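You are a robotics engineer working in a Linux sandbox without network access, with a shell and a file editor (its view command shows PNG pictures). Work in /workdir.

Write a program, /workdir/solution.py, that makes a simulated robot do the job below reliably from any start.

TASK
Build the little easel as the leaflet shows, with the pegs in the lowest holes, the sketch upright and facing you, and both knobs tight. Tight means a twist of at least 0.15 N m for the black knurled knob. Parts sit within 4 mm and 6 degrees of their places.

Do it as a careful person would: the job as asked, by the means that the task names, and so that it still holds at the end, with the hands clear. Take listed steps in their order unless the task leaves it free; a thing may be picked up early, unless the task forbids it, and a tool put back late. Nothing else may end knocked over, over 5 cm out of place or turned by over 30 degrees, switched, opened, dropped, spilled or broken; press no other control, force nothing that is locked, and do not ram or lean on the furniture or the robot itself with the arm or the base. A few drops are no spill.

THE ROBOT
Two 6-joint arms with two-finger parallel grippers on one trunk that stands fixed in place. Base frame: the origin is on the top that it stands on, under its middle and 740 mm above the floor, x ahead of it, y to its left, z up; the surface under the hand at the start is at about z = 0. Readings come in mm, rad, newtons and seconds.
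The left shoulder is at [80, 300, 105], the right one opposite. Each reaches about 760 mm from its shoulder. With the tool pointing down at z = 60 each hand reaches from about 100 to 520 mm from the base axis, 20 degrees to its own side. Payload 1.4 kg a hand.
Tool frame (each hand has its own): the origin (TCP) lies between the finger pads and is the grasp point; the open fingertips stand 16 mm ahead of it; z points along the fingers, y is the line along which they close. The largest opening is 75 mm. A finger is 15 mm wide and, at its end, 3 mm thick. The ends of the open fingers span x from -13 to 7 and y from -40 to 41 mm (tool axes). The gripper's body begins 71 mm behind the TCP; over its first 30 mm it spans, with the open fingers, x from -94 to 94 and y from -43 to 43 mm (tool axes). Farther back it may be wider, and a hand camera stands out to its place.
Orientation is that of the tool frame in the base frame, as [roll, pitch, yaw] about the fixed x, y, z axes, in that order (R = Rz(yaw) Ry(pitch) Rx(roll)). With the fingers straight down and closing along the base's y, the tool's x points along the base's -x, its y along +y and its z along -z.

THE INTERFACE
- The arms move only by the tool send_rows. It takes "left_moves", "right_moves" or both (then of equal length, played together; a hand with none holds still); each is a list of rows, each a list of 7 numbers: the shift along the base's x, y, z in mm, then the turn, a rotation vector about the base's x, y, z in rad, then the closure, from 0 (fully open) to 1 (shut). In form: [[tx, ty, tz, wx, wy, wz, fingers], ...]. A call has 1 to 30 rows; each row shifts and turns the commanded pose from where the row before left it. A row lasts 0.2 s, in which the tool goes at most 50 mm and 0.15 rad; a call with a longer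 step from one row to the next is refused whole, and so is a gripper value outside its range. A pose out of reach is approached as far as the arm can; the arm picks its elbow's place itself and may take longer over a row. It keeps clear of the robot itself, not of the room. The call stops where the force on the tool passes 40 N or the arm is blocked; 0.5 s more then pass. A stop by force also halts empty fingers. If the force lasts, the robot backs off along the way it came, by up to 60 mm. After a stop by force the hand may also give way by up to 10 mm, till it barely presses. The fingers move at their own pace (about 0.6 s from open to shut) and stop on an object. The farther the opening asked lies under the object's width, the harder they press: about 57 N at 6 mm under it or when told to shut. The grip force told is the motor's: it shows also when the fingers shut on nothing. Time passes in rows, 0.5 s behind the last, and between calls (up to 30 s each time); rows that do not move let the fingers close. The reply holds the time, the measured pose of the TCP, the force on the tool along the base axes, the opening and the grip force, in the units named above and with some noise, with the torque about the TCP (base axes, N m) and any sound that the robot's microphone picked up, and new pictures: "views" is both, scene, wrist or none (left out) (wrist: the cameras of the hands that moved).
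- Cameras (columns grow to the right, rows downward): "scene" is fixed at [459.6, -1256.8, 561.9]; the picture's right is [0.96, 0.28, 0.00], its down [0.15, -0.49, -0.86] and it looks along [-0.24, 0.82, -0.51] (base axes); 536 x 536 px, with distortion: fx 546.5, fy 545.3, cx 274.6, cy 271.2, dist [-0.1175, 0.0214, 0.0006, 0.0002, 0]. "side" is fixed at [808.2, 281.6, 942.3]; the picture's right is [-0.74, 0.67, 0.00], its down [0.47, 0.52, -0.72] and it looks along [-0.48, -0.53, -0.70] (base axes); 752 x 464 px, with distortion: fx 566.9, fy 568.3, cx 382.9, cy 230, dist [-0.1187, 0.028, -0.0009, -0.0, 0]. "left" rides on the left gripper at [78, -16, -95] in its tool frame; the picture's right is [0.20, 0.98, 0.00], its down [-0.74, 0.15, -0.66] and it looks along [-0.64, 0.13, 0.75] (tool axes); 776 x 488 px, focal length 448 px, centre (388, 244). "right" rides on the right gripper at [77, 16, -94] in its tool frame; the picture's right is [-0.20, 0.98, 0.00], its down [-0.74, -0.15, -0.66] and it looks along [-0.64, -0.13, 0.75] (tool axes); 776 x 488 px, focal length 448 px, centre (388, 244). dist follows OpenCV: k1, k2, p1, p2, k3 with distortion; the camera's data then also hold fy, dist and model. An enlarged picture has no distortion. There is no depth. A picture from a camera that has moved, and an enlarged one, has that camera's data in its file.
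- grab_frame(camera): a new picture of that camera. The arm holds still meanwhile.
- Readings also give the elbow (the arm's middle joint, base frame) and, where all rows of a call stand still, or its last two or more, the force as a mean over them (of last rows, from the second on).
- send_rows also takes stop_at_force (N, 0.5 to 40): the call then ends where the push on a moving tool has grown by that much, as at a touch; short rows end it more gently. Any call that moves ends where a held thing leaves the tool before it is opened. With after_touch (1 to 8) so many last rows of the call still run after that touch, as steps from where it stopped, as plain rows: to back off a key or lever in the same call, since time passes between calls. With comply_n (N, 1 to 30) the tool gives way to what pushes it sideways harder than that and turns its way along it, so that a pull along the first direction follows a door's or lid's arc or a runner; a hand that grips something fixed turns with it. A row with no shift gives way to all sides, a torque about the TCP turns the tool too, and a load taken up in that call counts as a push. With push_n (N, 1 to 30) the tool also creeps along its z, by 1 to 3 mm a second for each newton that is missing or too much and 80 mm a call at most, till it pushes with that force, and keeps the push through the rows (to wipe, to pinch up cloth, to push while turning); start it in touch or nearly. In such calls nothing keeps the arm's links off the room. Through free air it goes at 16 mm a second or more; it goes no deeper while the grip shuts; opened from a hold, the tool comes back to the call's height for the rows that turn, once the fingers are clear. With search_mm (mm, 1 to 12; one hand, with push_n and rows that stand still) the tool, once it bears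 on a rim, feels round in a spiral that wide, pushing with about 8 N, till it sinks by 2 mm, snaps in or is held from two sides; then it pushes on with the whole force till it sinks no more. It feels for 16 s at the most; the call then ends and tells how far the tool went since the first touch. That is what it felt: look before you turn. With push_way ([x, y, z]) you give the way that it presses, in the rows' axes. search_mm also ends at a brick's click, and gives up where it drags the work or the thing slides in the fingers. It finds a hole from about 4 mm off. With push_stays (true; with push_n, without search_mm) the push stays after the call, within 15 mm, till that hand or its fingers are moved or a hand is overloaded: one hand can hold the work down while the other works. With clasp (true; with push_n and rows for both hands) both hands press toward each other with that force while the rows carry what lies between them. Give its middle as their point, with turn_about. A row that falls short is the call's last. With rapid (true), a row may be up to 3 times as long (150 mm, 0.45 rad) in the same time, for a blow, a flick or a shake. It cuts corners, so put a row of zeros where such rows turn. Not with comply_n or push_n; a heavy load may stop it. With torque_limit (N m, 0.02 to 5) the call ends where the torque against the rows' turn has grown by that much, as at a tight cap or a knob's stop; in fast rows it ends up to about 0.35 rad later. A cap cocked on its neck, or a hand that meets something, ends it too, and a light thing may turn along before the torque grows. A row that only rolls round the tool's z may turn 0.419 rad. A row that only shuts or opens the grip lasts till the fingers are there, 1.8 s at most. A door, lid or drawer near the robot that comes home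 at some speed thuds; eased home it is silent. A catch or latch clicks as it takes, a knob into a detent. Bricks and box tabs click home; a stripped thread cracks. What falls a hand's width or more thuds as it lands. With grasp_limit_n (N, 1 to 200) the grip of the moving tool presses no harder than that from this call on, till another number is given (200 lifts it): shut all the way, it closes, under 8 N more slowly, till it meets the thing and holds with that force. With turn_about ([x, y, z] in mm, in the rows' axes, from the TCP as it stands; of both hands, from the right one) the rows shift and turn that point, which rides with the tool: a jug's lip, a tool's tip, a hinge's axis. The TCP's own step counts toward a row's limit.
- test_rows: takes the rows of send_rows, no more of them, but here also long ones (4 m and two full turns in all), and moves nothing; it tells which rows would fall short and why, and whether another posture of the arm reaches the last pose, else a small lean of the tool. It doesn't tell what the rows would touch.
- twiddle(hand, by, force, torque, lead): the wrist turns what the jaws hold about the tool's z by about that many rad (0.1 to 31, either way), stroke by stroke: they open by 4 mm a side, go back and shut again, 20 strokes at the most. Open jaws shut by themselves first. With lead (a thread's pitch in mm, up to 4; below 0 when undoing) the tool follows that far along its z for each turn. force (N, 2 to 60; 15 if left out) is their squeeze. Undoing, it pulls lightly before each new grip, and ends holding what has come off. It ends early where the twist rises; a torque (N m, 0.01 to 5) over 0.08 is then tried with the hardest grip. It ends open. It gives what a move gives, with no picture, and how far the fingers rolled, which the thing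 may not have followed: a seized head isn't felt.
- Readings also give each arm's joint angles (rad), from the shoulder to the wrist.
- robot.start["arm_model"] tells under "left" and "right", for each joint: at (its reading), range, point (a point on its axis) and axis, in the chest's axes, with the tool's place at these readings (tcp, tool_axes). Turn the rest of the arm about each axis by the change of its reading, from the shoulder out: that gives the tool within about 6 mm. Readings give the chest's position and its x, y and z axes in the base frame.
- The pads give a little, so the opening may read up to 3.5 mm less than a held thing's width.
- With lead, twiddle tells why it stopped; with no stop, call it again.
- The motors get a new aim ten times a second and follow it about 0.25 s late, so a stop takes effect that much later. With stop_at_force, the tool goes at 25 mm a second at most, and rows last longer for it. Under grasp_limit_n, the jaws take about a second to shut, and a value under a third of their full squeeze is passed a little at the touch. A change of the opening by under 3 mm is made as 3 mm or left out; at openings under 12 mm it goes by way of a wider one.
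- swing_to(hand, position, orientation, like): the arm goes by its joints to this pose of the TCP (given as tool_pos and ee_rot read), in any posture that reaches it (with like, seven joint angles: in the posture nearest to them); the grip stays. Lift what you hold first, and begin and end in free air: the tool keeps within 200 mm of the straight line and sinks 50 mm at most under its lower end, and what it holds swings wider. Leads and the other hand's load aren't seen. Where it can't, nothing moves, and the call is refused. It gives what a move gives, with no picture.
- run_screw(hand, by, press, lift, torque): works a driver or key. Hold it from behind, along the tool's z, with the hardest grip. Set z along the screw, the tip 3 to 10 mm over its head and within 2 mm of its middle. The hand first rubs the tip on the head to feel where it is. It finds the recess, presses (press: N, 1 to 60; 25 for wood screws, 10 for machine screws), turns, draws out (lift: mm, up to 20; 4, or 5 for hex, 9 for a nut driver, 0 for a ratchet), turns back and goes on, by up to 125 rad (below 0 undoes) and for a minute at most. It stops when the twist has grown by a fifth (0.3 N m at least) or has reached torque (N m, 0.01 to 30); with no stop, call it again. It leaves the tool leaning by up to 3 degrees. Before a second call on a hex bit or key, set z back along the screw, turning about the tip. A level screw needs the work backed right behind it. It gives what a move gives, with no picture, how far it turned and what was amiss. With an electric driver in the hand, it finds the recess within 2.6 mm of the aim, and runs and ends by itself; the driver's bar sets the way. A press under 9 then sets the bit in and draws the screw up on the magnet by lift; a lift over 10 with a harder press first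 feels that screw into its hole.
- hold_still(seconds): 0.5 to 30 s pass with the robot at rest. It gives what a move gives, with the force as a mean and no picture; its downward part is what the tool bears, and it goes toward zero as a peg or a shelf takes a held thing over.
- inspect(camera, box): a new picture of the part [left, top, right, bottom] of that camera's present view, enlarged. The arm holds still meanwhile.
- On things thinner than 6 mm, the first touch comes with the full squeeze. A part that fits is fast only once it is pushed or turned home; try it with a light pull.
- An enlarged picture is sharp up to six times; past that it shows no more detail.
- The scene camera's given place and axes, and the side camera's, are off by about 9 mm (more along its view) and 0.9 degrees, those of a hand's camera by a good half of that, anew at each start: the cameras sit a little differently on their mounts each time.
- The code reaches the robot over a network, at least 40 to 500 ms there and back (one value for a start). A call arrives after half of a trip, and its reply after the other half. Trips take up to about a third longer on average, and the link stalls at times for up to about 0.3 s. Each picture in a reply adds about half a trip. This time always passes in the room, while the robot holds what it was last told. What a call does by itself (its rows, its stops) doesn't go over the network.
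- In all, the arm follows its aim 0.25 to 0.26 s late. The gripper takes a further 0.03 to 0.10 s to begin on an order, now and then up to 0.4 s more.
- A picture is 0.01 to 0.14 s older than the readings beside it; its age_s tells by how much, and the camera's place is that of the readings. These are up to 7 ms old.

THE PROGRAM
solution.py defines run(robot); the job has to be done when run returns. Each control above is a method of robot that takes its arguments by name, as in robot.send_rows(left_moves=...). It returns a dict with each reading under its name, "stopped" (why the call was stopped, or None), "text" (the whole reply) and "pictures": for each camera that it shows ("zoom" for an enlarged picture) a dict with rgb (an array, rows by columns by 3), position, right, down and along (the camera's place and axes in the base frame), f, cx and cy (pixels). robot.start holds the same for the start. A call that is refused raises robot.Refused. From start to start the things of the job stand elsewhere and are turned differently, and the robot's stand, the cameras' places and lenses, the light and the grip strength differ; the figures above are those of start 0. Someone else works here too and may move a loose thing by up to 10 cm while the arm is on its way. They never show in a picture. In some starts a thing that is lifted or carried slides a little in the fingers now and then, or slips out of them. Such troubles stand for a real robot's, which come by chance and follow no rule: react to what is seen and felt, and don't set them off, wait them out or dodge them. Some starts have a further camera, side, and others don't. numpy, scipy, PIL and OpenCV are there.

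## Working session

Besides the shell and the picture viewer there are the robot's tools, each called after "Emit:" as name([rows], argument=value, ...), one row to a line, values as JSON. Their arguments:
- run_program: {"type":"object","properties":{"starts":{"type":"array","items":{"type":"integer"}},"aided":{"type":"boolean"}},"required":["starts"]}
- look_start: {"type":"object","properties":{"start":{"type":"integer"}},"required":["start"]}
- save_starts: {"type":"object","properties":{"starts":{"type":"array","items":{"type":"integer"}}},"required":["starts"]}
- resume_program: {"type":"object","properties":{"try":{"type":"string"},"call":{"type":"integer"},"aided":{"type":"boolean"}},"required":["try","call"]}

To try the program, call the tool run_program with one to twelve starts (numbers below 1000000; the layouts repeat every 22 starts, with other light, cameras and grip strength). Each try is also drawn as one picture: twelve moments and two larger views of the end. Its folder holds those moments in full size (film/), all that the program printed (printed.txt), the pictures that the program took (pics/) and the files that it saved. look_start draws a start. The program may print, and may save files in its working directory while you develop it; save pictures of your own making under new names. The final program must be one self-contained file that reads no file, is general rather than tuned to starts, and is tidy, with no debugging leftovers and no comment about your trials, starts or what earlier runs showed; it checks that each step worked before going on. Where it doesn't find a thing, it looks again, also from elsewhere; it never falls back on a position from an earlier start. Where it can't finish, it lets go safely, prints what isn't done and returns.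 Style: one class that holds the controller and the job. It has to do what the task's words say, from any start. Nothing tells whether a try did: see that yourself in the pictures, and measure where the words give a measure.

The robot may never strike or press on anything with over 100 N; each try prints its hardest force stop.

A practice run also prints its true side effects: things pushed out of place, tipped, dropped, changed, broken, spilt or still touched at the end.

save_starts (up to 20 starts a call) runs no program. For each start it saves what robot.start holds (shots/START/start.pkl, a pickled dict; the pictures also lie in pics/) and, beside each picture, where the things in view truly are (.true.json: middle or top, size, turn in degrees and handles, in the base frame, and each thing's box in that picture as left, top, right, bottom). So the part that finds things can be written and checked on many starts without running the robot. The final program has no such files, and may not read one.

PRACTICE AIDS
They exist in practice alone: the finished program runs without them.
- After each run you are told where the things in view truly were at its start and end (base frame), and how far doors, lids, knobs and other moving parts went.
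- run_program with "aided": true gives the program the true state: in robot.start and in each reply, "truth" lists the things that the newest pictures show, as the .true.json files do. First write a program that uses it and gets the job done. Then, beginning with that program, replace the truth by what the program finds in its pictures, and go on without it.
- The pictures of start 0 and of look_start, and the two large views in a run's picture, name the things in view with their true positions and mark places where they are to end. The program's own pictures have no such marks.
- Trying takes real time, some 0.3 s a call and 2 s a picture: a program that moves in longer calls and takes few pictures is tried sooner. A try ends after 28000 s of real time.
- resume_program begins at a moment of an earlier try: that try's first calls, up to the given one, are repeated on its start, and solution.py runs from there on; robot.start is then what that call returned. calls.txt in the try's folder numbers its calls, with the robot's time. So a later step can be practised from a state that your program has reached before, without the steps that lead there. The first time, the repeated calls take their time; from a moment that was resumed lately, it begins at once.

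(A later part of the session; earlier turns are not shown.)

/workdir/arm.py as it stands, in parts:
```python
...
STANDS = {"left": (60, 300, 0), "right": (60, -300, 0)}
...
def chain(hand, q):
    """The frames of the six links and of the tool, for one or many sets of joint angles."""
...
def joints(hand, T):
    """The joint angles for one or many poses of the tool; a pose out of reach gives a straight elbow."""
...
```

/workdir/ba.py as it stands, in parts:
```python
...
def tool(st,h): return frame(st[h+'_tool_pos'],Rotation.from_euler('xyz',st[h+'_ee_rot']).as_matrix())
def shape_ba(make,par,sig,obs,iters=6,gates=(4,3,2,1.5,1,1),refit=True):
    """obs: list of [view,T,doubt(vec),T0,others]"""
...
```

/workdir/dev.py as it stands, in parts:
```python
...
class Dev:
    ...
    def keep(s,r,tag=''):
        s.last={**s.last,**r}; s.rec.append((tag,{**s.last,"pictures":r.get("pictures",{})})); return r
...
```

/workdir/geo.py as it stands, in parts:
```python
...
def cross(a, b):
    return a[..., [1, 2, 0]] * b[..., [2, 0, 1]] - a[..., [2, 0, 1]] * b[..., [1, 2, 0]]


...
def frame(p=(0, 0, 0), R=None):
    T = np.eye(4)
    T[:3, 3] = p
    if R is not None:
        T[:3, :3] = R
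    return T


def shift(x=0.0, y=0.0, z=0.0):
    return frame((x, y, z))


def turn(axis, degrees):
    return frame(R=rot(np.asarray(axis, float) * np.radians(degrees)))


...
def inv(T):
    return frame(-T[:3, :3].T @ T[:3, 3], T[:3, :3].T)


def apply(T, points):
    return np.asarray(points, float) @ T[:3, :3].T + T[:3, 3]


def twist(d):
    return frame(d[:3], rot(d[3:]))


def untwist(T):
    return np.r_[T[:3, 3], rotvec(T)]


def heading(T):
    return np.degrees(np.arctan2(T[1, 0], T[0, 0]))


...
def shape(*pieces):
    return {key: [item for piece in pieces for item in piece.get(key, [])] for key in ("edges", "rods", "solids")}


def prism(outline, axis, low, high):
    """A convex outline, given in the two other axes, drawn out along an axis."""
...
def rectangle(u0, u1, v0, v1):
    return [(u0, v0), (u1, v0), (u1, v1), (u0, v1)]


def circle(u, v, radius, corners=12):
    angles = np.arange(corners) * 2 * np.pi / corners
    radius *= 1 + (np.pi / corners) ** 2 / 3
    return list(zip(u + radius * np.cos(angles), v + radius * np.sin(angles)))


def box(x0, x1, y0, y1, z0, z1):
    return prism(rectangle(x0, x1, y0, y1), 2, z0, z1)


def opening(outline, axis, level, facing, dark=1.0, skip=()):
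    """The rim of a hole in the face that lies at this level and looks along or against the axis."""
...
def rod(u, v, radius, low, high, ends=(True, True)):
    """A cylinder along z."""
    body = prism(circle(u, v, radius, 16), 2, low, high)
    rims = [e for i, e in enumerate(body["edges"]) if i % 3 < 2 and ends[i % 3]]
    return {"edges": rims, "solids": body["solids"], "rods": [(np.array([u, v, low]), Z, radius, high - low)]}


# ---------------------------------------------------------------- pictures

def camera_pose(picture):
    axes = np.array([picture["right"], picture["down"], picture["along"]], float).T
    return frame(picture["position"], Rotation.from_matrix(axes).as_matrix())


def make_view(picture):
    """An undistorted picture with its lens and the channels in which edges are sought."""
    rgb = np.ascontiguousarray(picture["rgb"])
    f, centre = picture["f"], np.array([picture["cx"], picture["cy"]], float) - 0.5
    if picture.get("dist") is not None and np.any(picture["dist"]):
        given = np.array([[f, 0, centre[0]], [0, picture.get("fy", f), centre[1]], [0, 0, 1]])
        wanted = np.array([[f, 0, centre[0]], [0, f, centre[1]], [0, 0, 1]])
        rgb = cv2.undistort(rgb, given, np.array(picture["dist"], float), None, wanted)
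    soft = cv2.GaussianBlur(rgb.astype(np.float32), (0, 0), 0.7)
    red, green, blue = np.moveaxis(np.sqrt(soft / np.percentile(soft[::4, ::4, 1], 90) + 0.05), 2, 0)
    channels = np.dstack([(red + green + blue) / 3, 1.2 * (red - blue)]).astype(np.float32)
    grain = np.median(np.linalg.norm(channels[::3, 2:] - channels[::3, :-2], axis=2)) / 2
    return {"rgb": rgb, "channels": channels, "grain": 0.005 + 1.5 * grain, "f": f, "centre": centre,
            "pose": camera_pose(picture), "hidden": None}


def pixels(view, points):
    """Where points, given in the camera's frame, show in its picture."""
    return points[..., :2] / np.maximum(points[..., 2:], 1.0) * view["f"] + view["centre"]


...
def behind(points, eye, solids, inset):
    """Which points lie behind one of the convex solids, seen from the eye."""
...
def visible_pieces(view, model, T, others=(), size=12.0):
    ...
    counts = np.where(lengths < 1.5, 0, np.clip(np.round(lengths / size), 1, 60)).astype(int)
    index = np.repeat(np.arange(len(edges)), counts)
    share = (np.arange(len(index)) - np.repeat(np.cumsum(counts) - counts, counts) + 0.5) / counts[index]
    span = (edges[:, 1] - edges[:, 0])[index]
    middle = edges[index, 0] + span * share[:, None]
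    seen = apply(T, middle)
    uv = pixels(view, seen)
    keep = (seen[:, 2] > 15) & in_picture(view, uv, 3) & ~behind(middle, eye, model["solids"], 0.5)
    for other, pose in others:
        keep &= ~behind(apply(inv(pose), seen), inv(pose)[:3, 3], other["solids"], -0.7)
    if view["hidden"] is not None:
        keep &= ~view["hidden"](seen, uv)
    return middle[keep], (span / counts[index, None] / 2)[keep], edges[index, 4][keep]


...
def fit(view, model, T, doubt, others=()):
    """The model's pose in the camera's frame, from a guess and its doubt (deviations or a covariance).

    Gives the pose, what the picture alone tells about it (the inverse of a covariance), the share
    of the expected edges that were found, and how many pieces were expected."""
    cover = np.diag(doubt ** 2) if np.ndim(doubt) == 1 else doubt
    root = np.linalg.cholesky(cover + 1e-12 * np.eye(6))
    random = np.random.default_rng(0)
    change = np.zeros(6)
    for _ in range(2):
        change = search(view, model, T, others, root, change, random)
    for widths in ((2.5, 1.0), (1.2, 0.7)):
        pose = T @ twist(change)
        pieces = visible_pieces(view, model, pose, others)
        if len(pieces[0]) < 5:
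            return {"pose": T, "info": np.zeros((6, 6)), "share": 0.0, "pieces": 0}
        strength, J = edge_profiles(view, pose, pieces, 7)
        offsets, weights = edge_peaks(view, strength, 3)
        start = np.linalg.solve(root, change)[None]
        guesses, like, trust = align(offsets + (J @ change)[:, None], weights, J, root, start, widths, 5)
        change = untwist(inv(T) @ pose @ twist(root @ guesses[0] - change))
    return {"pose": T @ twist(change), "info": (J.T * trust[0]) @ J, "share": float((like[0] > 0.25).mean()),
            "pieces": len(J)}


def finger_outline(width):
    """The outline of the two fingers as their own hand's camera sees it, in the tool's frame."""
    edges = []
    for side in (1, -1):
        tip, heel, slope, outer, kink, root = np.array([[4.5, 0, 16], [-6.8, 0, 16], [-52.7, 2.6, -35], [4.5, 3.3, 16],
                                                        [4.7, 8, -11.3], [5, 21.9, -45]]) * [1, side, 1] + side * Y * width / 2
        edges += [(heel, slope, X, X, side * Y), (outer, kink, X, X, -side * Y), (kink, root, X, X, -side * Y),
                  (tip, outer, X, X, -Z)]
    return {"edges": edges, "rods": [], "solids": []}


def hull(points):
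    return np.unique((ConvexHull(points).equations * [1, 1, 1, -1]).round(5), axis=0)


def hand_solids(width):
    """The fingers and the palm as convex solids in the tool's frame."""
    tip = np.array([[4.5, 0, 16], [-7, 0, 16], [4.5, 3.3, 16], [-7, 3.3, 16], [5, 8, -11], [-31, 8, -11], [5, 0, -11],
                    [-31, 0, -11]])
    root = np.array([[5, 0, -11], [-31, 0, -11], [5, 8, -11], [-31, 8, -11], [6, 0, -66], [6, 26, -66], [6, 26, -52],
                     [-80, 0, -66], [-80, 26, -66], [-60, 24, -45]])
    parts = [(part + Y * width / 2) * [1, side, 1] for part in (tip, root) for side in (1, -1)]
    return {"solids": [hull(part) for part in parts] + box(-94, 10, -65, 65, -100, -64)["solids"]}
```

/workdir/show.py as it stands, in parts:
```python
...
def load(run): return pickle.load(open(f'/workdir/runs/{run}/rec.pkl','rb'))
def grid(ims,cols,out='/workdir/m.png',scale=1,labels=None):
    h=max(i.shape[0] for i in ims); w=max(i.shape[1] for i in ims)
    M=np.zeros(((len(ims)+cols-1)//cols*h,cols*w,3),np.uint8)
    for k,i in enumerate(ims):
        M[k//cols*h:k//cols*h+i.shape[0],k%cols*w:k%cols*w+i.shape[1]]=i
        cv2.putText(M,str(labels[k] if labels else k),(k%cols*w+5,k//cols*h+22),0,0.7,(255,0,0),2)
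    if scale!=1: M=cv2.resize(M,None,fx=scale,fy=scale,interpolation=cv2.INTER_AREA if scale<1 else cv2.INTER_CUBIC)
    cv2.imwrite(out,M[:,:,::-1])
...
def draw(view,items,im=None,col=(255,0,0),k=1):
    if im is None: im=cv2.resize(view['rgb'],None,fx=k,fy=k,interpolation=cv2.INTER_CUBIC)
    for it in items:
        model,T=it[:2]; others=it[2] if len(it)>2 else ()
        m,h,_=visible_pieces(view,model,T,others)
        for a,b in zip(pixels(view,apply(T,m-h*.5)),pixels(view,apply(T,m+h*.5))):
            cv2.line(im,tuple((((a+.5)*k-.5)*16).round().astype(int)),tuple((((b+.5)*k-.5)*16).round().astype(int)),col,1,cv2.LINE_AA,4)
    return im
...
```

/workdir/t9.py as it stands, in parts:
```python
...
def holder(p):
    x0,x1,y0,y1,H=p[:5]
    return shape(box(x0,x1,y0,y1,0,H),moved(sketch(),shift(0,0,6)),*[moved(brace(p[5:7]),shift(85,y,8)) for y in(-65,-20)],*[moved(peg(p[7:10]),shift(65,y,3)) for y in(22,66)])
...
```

View /workdir/m.png

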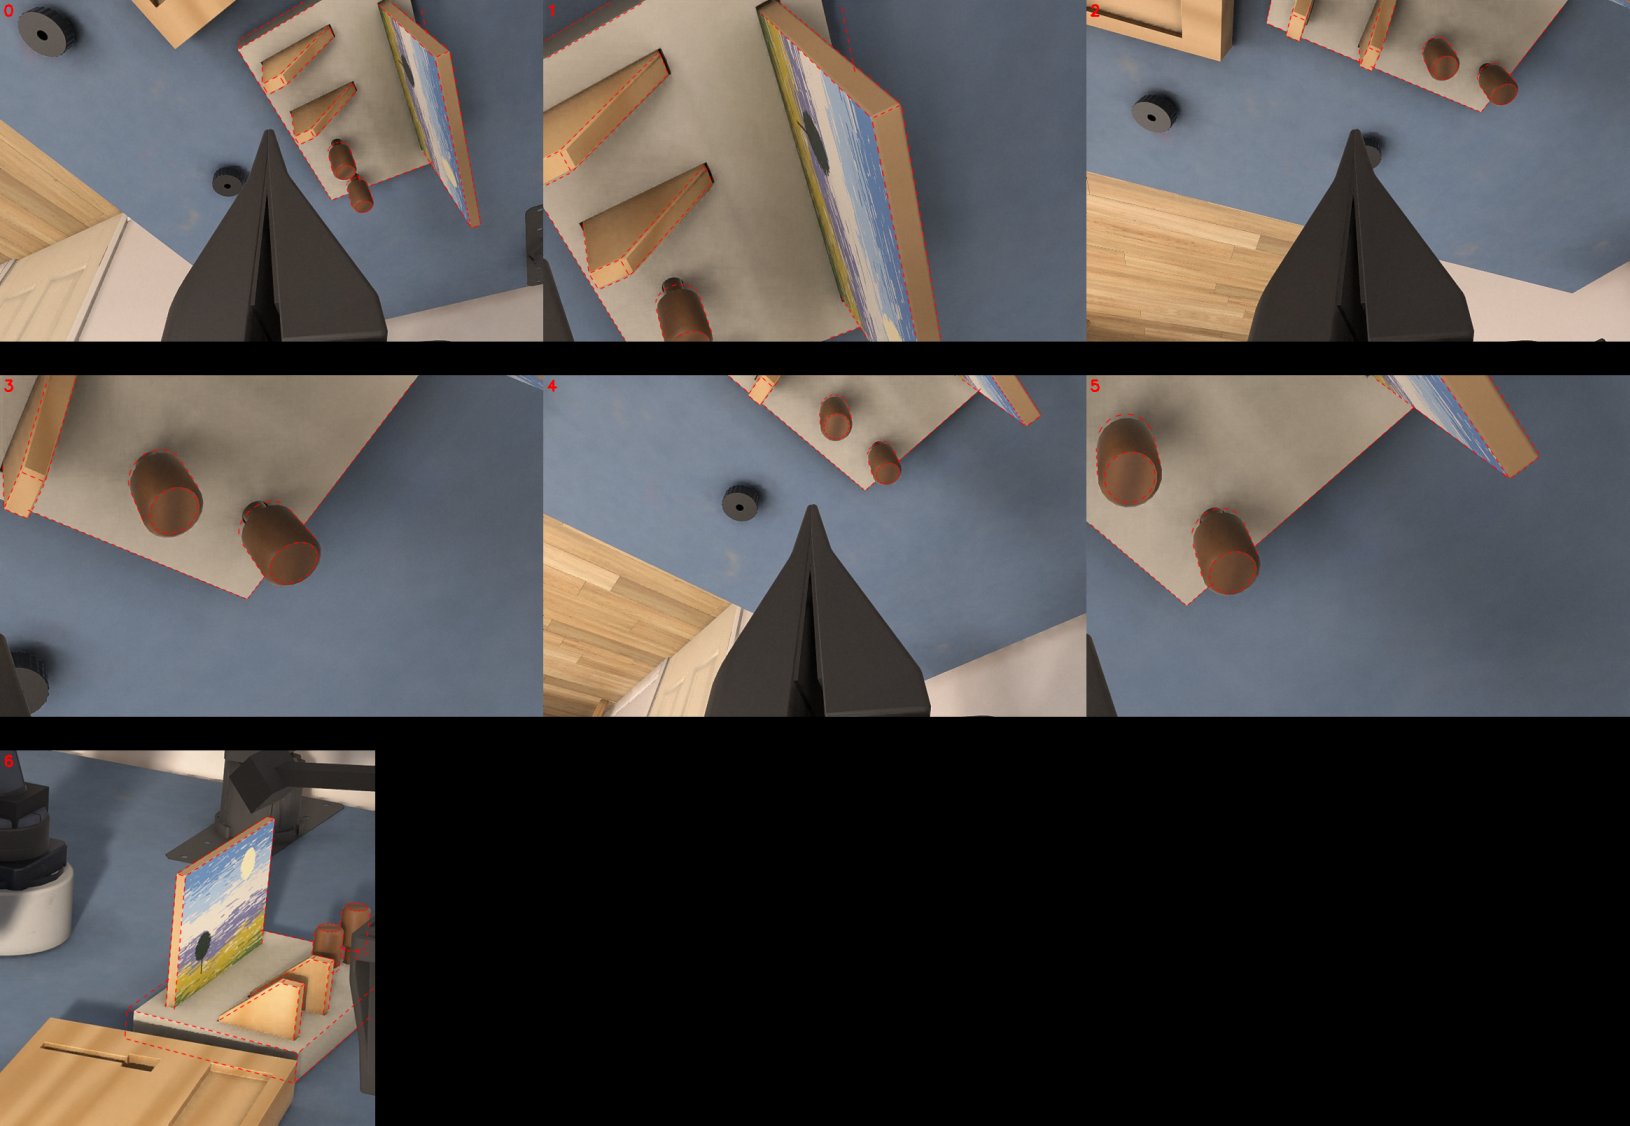

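```bash
cd /workdir; cat >> t9.py <<'E'
    P2=shape_ba(holder,[-15,95,-82,85,20,12,12,30,2,7],[3,3,3,3,2,2,2,2,1,1],obs,iters=10,gates=(8,6,5,4,3,2,1.5,1,1))
    ims=[draw(o[0],[(holder(P2),o[1])],k=2) for o in obs]
    grid([ims[1][:,:1100],ims[3][:,:1100],ims[6][250:,250:],ims[5][:,:1100]],2,scale=.7)
E
python3 t9.py
```

```text
0.8389830508474576
0.7633587786259542
0.8195488721804511
0.7964071856287425
0.8106060606060606
0.7628205128205128
0.7608695652173914
rms 0.5526434242446422 1203
par [-15.55  95.36 -79.96  85.64  18.85  13.8   14.26  31.12   2.     7.52]
sd  [0.12 0.08 0.1  0.18 0.2  0.09 0.21 0.14 1.   0.03]
```

View /workdir/m.png

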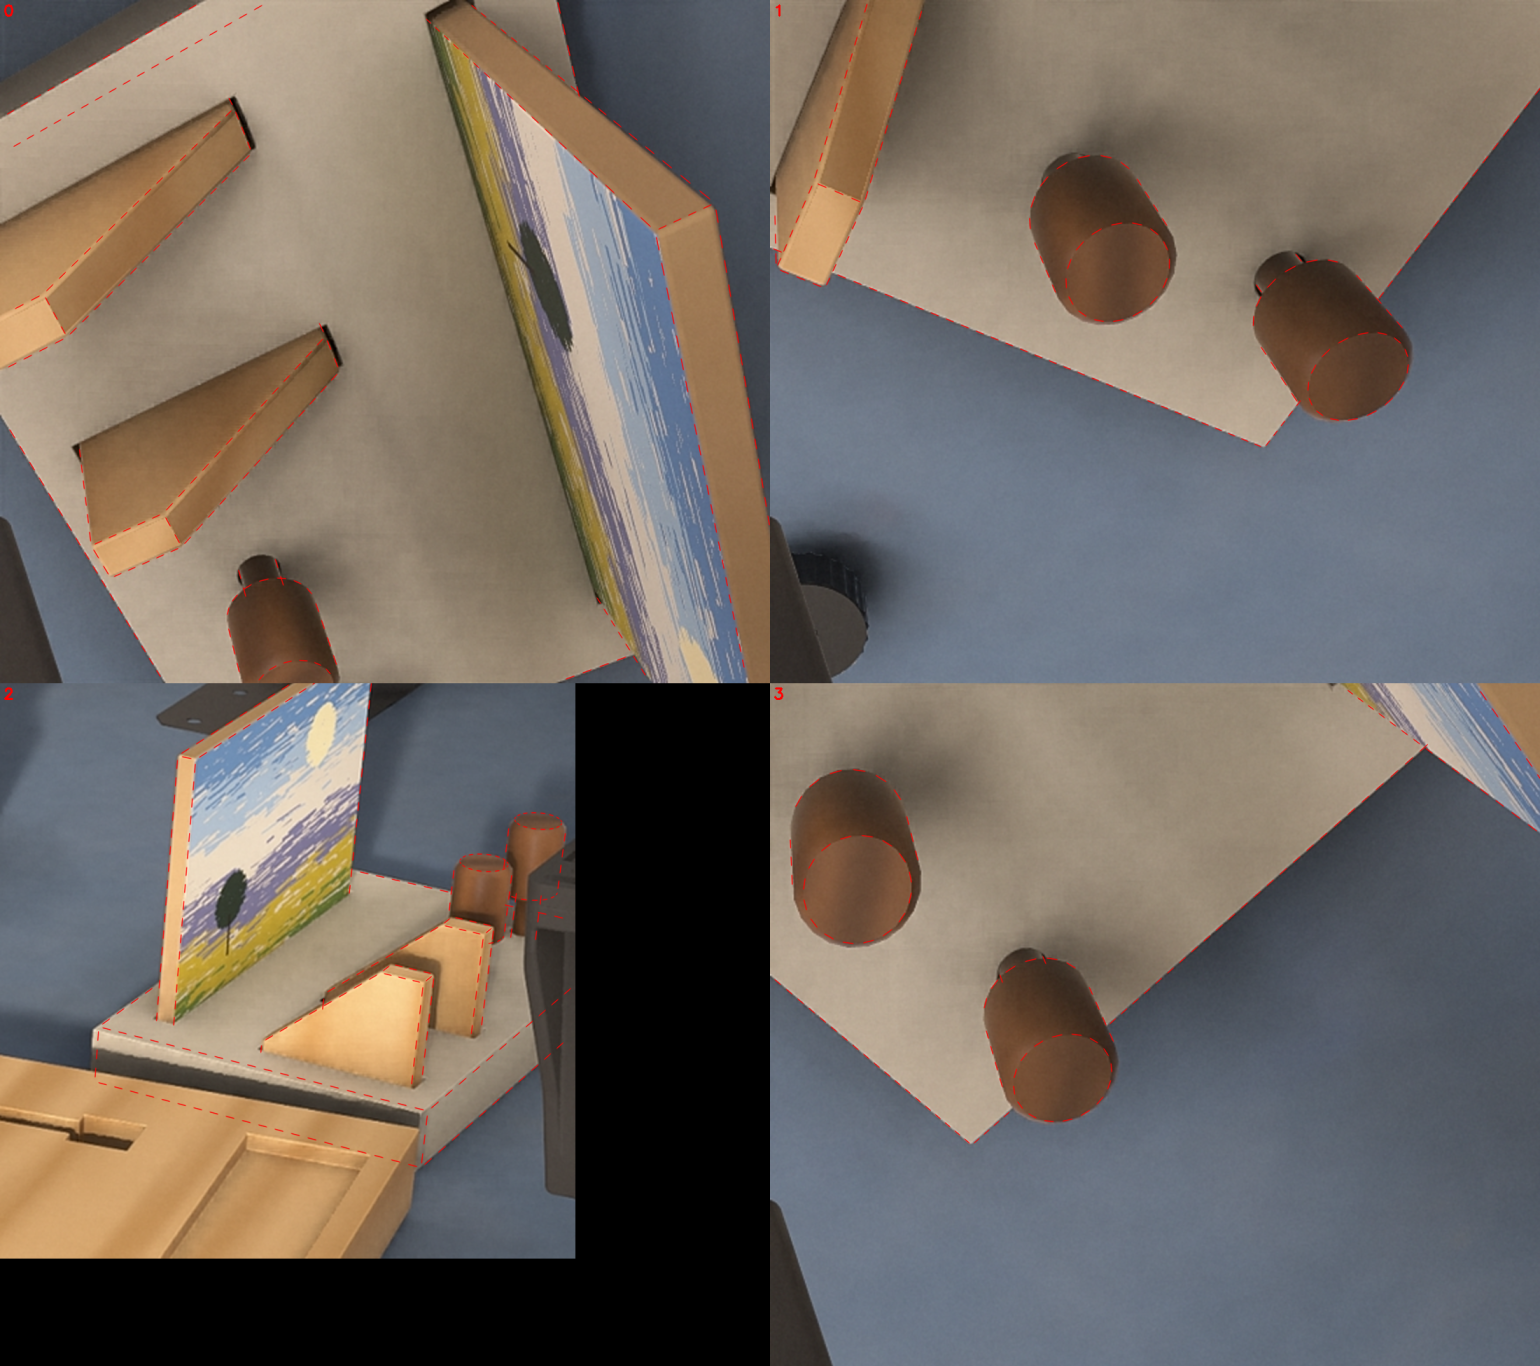

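```bash
cd /workdir; cp geo.py geo_old.py; python3 - <<'E'
s=open('geo.py').read()
# cut the hand part, it moves to arm.py
s=s[:s.index('def finger_outline')].rstrip()+'\n'
s=s.replace('''def heading(T):''','''def adjoint(T):
    """Carries a small change of pose (shift, turn) from the frame T into the frame in which T is given."""
    R = T[:3, :3]
    return np.block([[R, np.cross(np.eye(3), T[:3, 3]) @ R], [0 * R, R]])


def between(A, B, share):
    return A @ twist(share * untwist(inv(A) @ B))


def heading(T):''')
s=s.replace('''# ---------------------------------------------------------------- pictures
''','''def hull(points):
    return np.unique((ConvexHull(points).equations * [1, 1, 1, -1]).round(5), axis=0)


def skin(corners, spacing):
    """Points spread over the surface of the corners' convex hull."""
    points = []
    for triangle in corners[ConvexHull(corners).simplices]:
        count = int(np.ptp(triangle, axis=0).max() / spacing * 3) + 1
        i, j = np.triu_indices(count + 1)
        points.append(np.c_[i, j - i, count - j] / count @ triangle)
    points = np.concatenate(points)
    return np.r_[corners, points[np.unique(np.round(points / spacing), axis=0, return_index=True)[1]]]


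def wire(model, spacing=8.0):
    """Points along a shape's edges."""
    lines = [edge[:2] for edge in model["edges"]] + [(a, a + axis * length) for a, axis, _, length in model["rods"]]
    points = np.concatenate([np.linspace(a, b, int(np.linalg.norm(b - a) / spacing) + 2) for a, b in lines])
    return points[np.unique(np.round(points / 3), axis=0, return_index=True)[1]]


def moved(model, T):
    R = T[:3, :3]
    return {"edges": [np.r_[apply(T, edge[:2]), np.array(edge[2:]) @ R.T] for edge in model.get("edges", [])],
            "rods": [(apply(T, base), R @ axis, *sizes) for base, axis, *sizes in model.get("rods", [])],
            "solids": [np.c_[s[:, :3] @ R.T, s[:, 3] + s[:, :3] @ R.T @ T[:3, 3]] for s in model["solids"]]}


# ---------------------------------------------------------------- pictures
''')
s=s.replace('''            "pose": camera_pose(picture), "hidden": None}''','''            "pose": camera_pose(picture)}''')
s=s.replace('''    for other, pose in others:
        keep &= ~behind(apply(inv(pose), seen), inv(pose)[:3, 3], other["solids"], -0.7)
    if view["hidden"] is not None:
        keep &= ~view["hidden"](seen, uv)
''','''    keep[keep] = ~behind(seen[keep], np.zeros(3), others, -0.7)
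''')
s=s.replace('''            return {"pose": T, "info": np.zeros((6, 6)), "share": 0.0, "pieces": 0}''','''            return {"pose": T, "share": 0.0, "pieces": 0}''')
s=s.replace('''    return {"pose": T @ twist(change), "info": (J.T * trust[0]) @ J, "share": float((like[0] > 0.25).mean()),
            "pieces": len(J)}''','''    return {"pose": T @ twist(change), "info": (J.T * trust[0]) @ J, "pull": np.linalg.solve(root.T, guesses[0]),
            "share": float((like[0] > 0.25).mean()), "pieces": len(J), "odds": float(np.linalg.norm(guesses[0]))}''')
open('geo.py','w').write(s)
E
cat >> arm.py <<'E'


def corners(x0, x1, y0, y1, z0, z1):
    return np.array([[x, y, z] for x in (x0, x1) for y in (y0, y1) for z in (z0, z1)], float)


def arm_pieces(hand):
    """Convex pieces of an arm: the link that carries each, the way it goes as the fingers open, planes, points."""
    tip = np.r_[corners(-7, 4.5, 0, 3.3, 16, 16), corners(-31, 5, 0, 8, -11, -11)]
    root = np.r_[corners(-31, 5, 0, 8, -11, -11), corners(-62, 5, 1, 22, -45, -45), corners(-93, 5, 3, 22, -55, -71)]
    mirror = [1, -np.sign(STANDS[hand][1]), 1]
    pieces = [(6, 0, corners(69, 97, 2, 30, -117, -89) * mirror, 9),
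              (6, 0, corners(5, 75, -6, 22, -114, -96) * mirror, 9),
              (6, 0, corners(-94, 10, -43, 43, -101, -71), 13), (6, 0, corners(-78, -10, -34, 34, -200, -101), 20),
              (3, 0, corners(-78, 36, -40, 40, -36, 108), 22), (2, 0, corners(-95, -25, -40, 40, -30, 245), 28),
              (1, 0, corners(-40, 40, -48, 48, 0, 305), 35)]
    pieces += [(6, side, part * [1, side, 1], gap) for part, gap in ((tip, 5), (root, 10)) for side in (1, -1)]
    return [(link, side, hull(part), skin(np.unique(part, axis=0), gap)) for link, side, part, gap in pieces]


def finger_outline(width):
    """The outline of the two fingers as their own hand's camera sees it, in the tool's frame."""
    edges = []
    for side in (1, -1):
        points = [[4.5, 0, 16], [-6.8, 0, 16], [-52.7, 2.6, -35], [4.5, 3.3, 16], [4.7, 8, -11.3], [5, 21.9, -45]]
        tip, heel, slope, outer, kink, root = (points + Y * width / 2) * [1, side, 1]
        edges += [(heel, slope, X, X, side * Y), (outer, kink, X, X, -side * Y), (kink, root, X, X, -side * Y),
                  (tip, outer, X, X, -Z)]
    return shape({"edges": edges})
E
cat > things.py <<'E'
from arm import *

# ---------------------------------------------------------------- the kit
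# Each part has its origin under its middle or between its holes, x to the easel's front and z up;
# a brace has it under its tall side, and a peg at its tip, with z toward its head.

POSTS = (-60, 60)


def bar(x0, x1, half, height, hole):
    holes = [opening(hole(y), 2, z, facing) for y in POSTS for z, facing in ((height, 1), (0, -1))]
    return shape(box(x0, x1, -half, half, 0, height), *holes)


def square(half):
    return lambda y: rectangle(-half, half, y - half, y + half)


SHAPES = {
    "plinth": shape(box(-70, 83, -100, 100, 2, 28), opening(rectangle(37.8, 74, -76, 76), 2, 28, 1, 0),
                    *[opening(square(9.2)(y), 2, 28, 1, skip=(3,)) for y in POSTS],
                    *[opening(rectangle(-60.5, -9.2, y - 4.3, y + 4.3), 2, 28, 1, skip=(1,)) for y in POSTS]),
    "trough": shape(prism([(-17, -72), (-14, -75), (14, -75), (17, -72), (17, 72), (14, 75), (-14, 75), (-17, 72)],
                          2, 0, 16)),
    "upright": shape(box(-9, 9, -9, 9, 0, 210), rod(0, 0, 3, 210, 234, (False, True)),
                     *[opening(circle(0, z, 4.15, 8), 0, 9 * f, f) for z in (65.5, 110.5, 155.5) for f in (1, -1)]),
    "brace": shape(prism([(0, 0), (0, 46), (-14, 46), (-50, 14), (-50, 0)], 1, -4, 4)),
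    "peg": shape(rod(0, 0, 4, 0, 31, (True, False)), rod(0, 0, 9, 31, 54, (True, False)),
                 opening(circle(0, 0, 7.5, 16), 2, 55, 1, 0)),
    "ledge": shape(bar(-16, 35, 95, 24, square(9.6)), opening(rectangle(15.5, 22.5, -66, 66), 2, 24, 1)),
    "sketch": shape(box(-3, 3, -65, 65, 0, 100)),
    "clamp": bar(-16, 32, 85, 20, square(10)),
    "rail": bar(-13, 13, 85, 14, lambda y: circle(0, y, 4.2, 8)),
    "knob": shape(rod(0, 0, 14.8, 0, 16), opening(circle(0, 0, 3, 8), 2, 16, 1)),
    "holder": shape(box(-15, 95, -85, 85, 0, 20)),
}
WIRES = {name: wire(model) for name, model in SHAPES.items()}
STOWED = {"sketch": shift(0, 0, 6), "brace 1": shift(85, -65, 8), "brace 2": shift(85, -20, 8),
          "peg 1": shift(65, 22, 3), "peg 2": shift(65, 66, 3)}
LYING = shift(117, 0, 9) @ turn(Y, -90)
PARTS = ["plinth", "holder", "sketch", "trough", "upright 1", "upright 2", "brace 1", "brace 2", "peg 1", "peg 2",
         "ledge", "clamp", "rail", "knob 1", "knob 2"]


def kind(name):
    return name.split()[0]
E
cat > t10.py <<'E'
from things import *; from show import *; from ba import tool
P=arm_pieces('right'); print([len(p[3]) for p in P],sum(len(p[3]) for p in P),{k:len(v) for k,v in WIRES.items()})
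ims=[]
for s,c in((0,'scene'),(0,'side'),(5,'scene'),(5,'side')):
    st=pickle.load(open(f'shots/{s}/start.pkl','rb')); v=make_view(st['pictures'][c]); im=cv2.resize(v['rgb'],None,fx=2,fy=2,interpolation=cv2.INTER_CUBIC)
    for h in STANDS:
        F=chain(h,joints(h,tool(st,h)))
        for link,side,pl,pts in arm_pieces(h):
            uv=pixels(v,apply(inv(v['pose'])@F[link],pts+Y*side*37.5))*2
            cv2.polylines(im,[cv2.convexHull(uv.astype(np.int32))],True,(255,0,0),1,cv2.LINE_AA)
    ims.append(im[:700,250:1072] if c=='scene' else im[130:830,400:1222])
grid(ims,2)
E
python3 t10.py
```

```text
[64, 92, 190, 126, 198, 98, 90, 92, 92, 156, 156] 1354 {'plinth': 300, 'trough': 116, 'upright': 189, 'brace': 53, 'peg': 48, 'ledge': 220, 'sketch': 120, 'clamp': 172, 'rail': 140, 'knob': 44, 'holder': 152}
```

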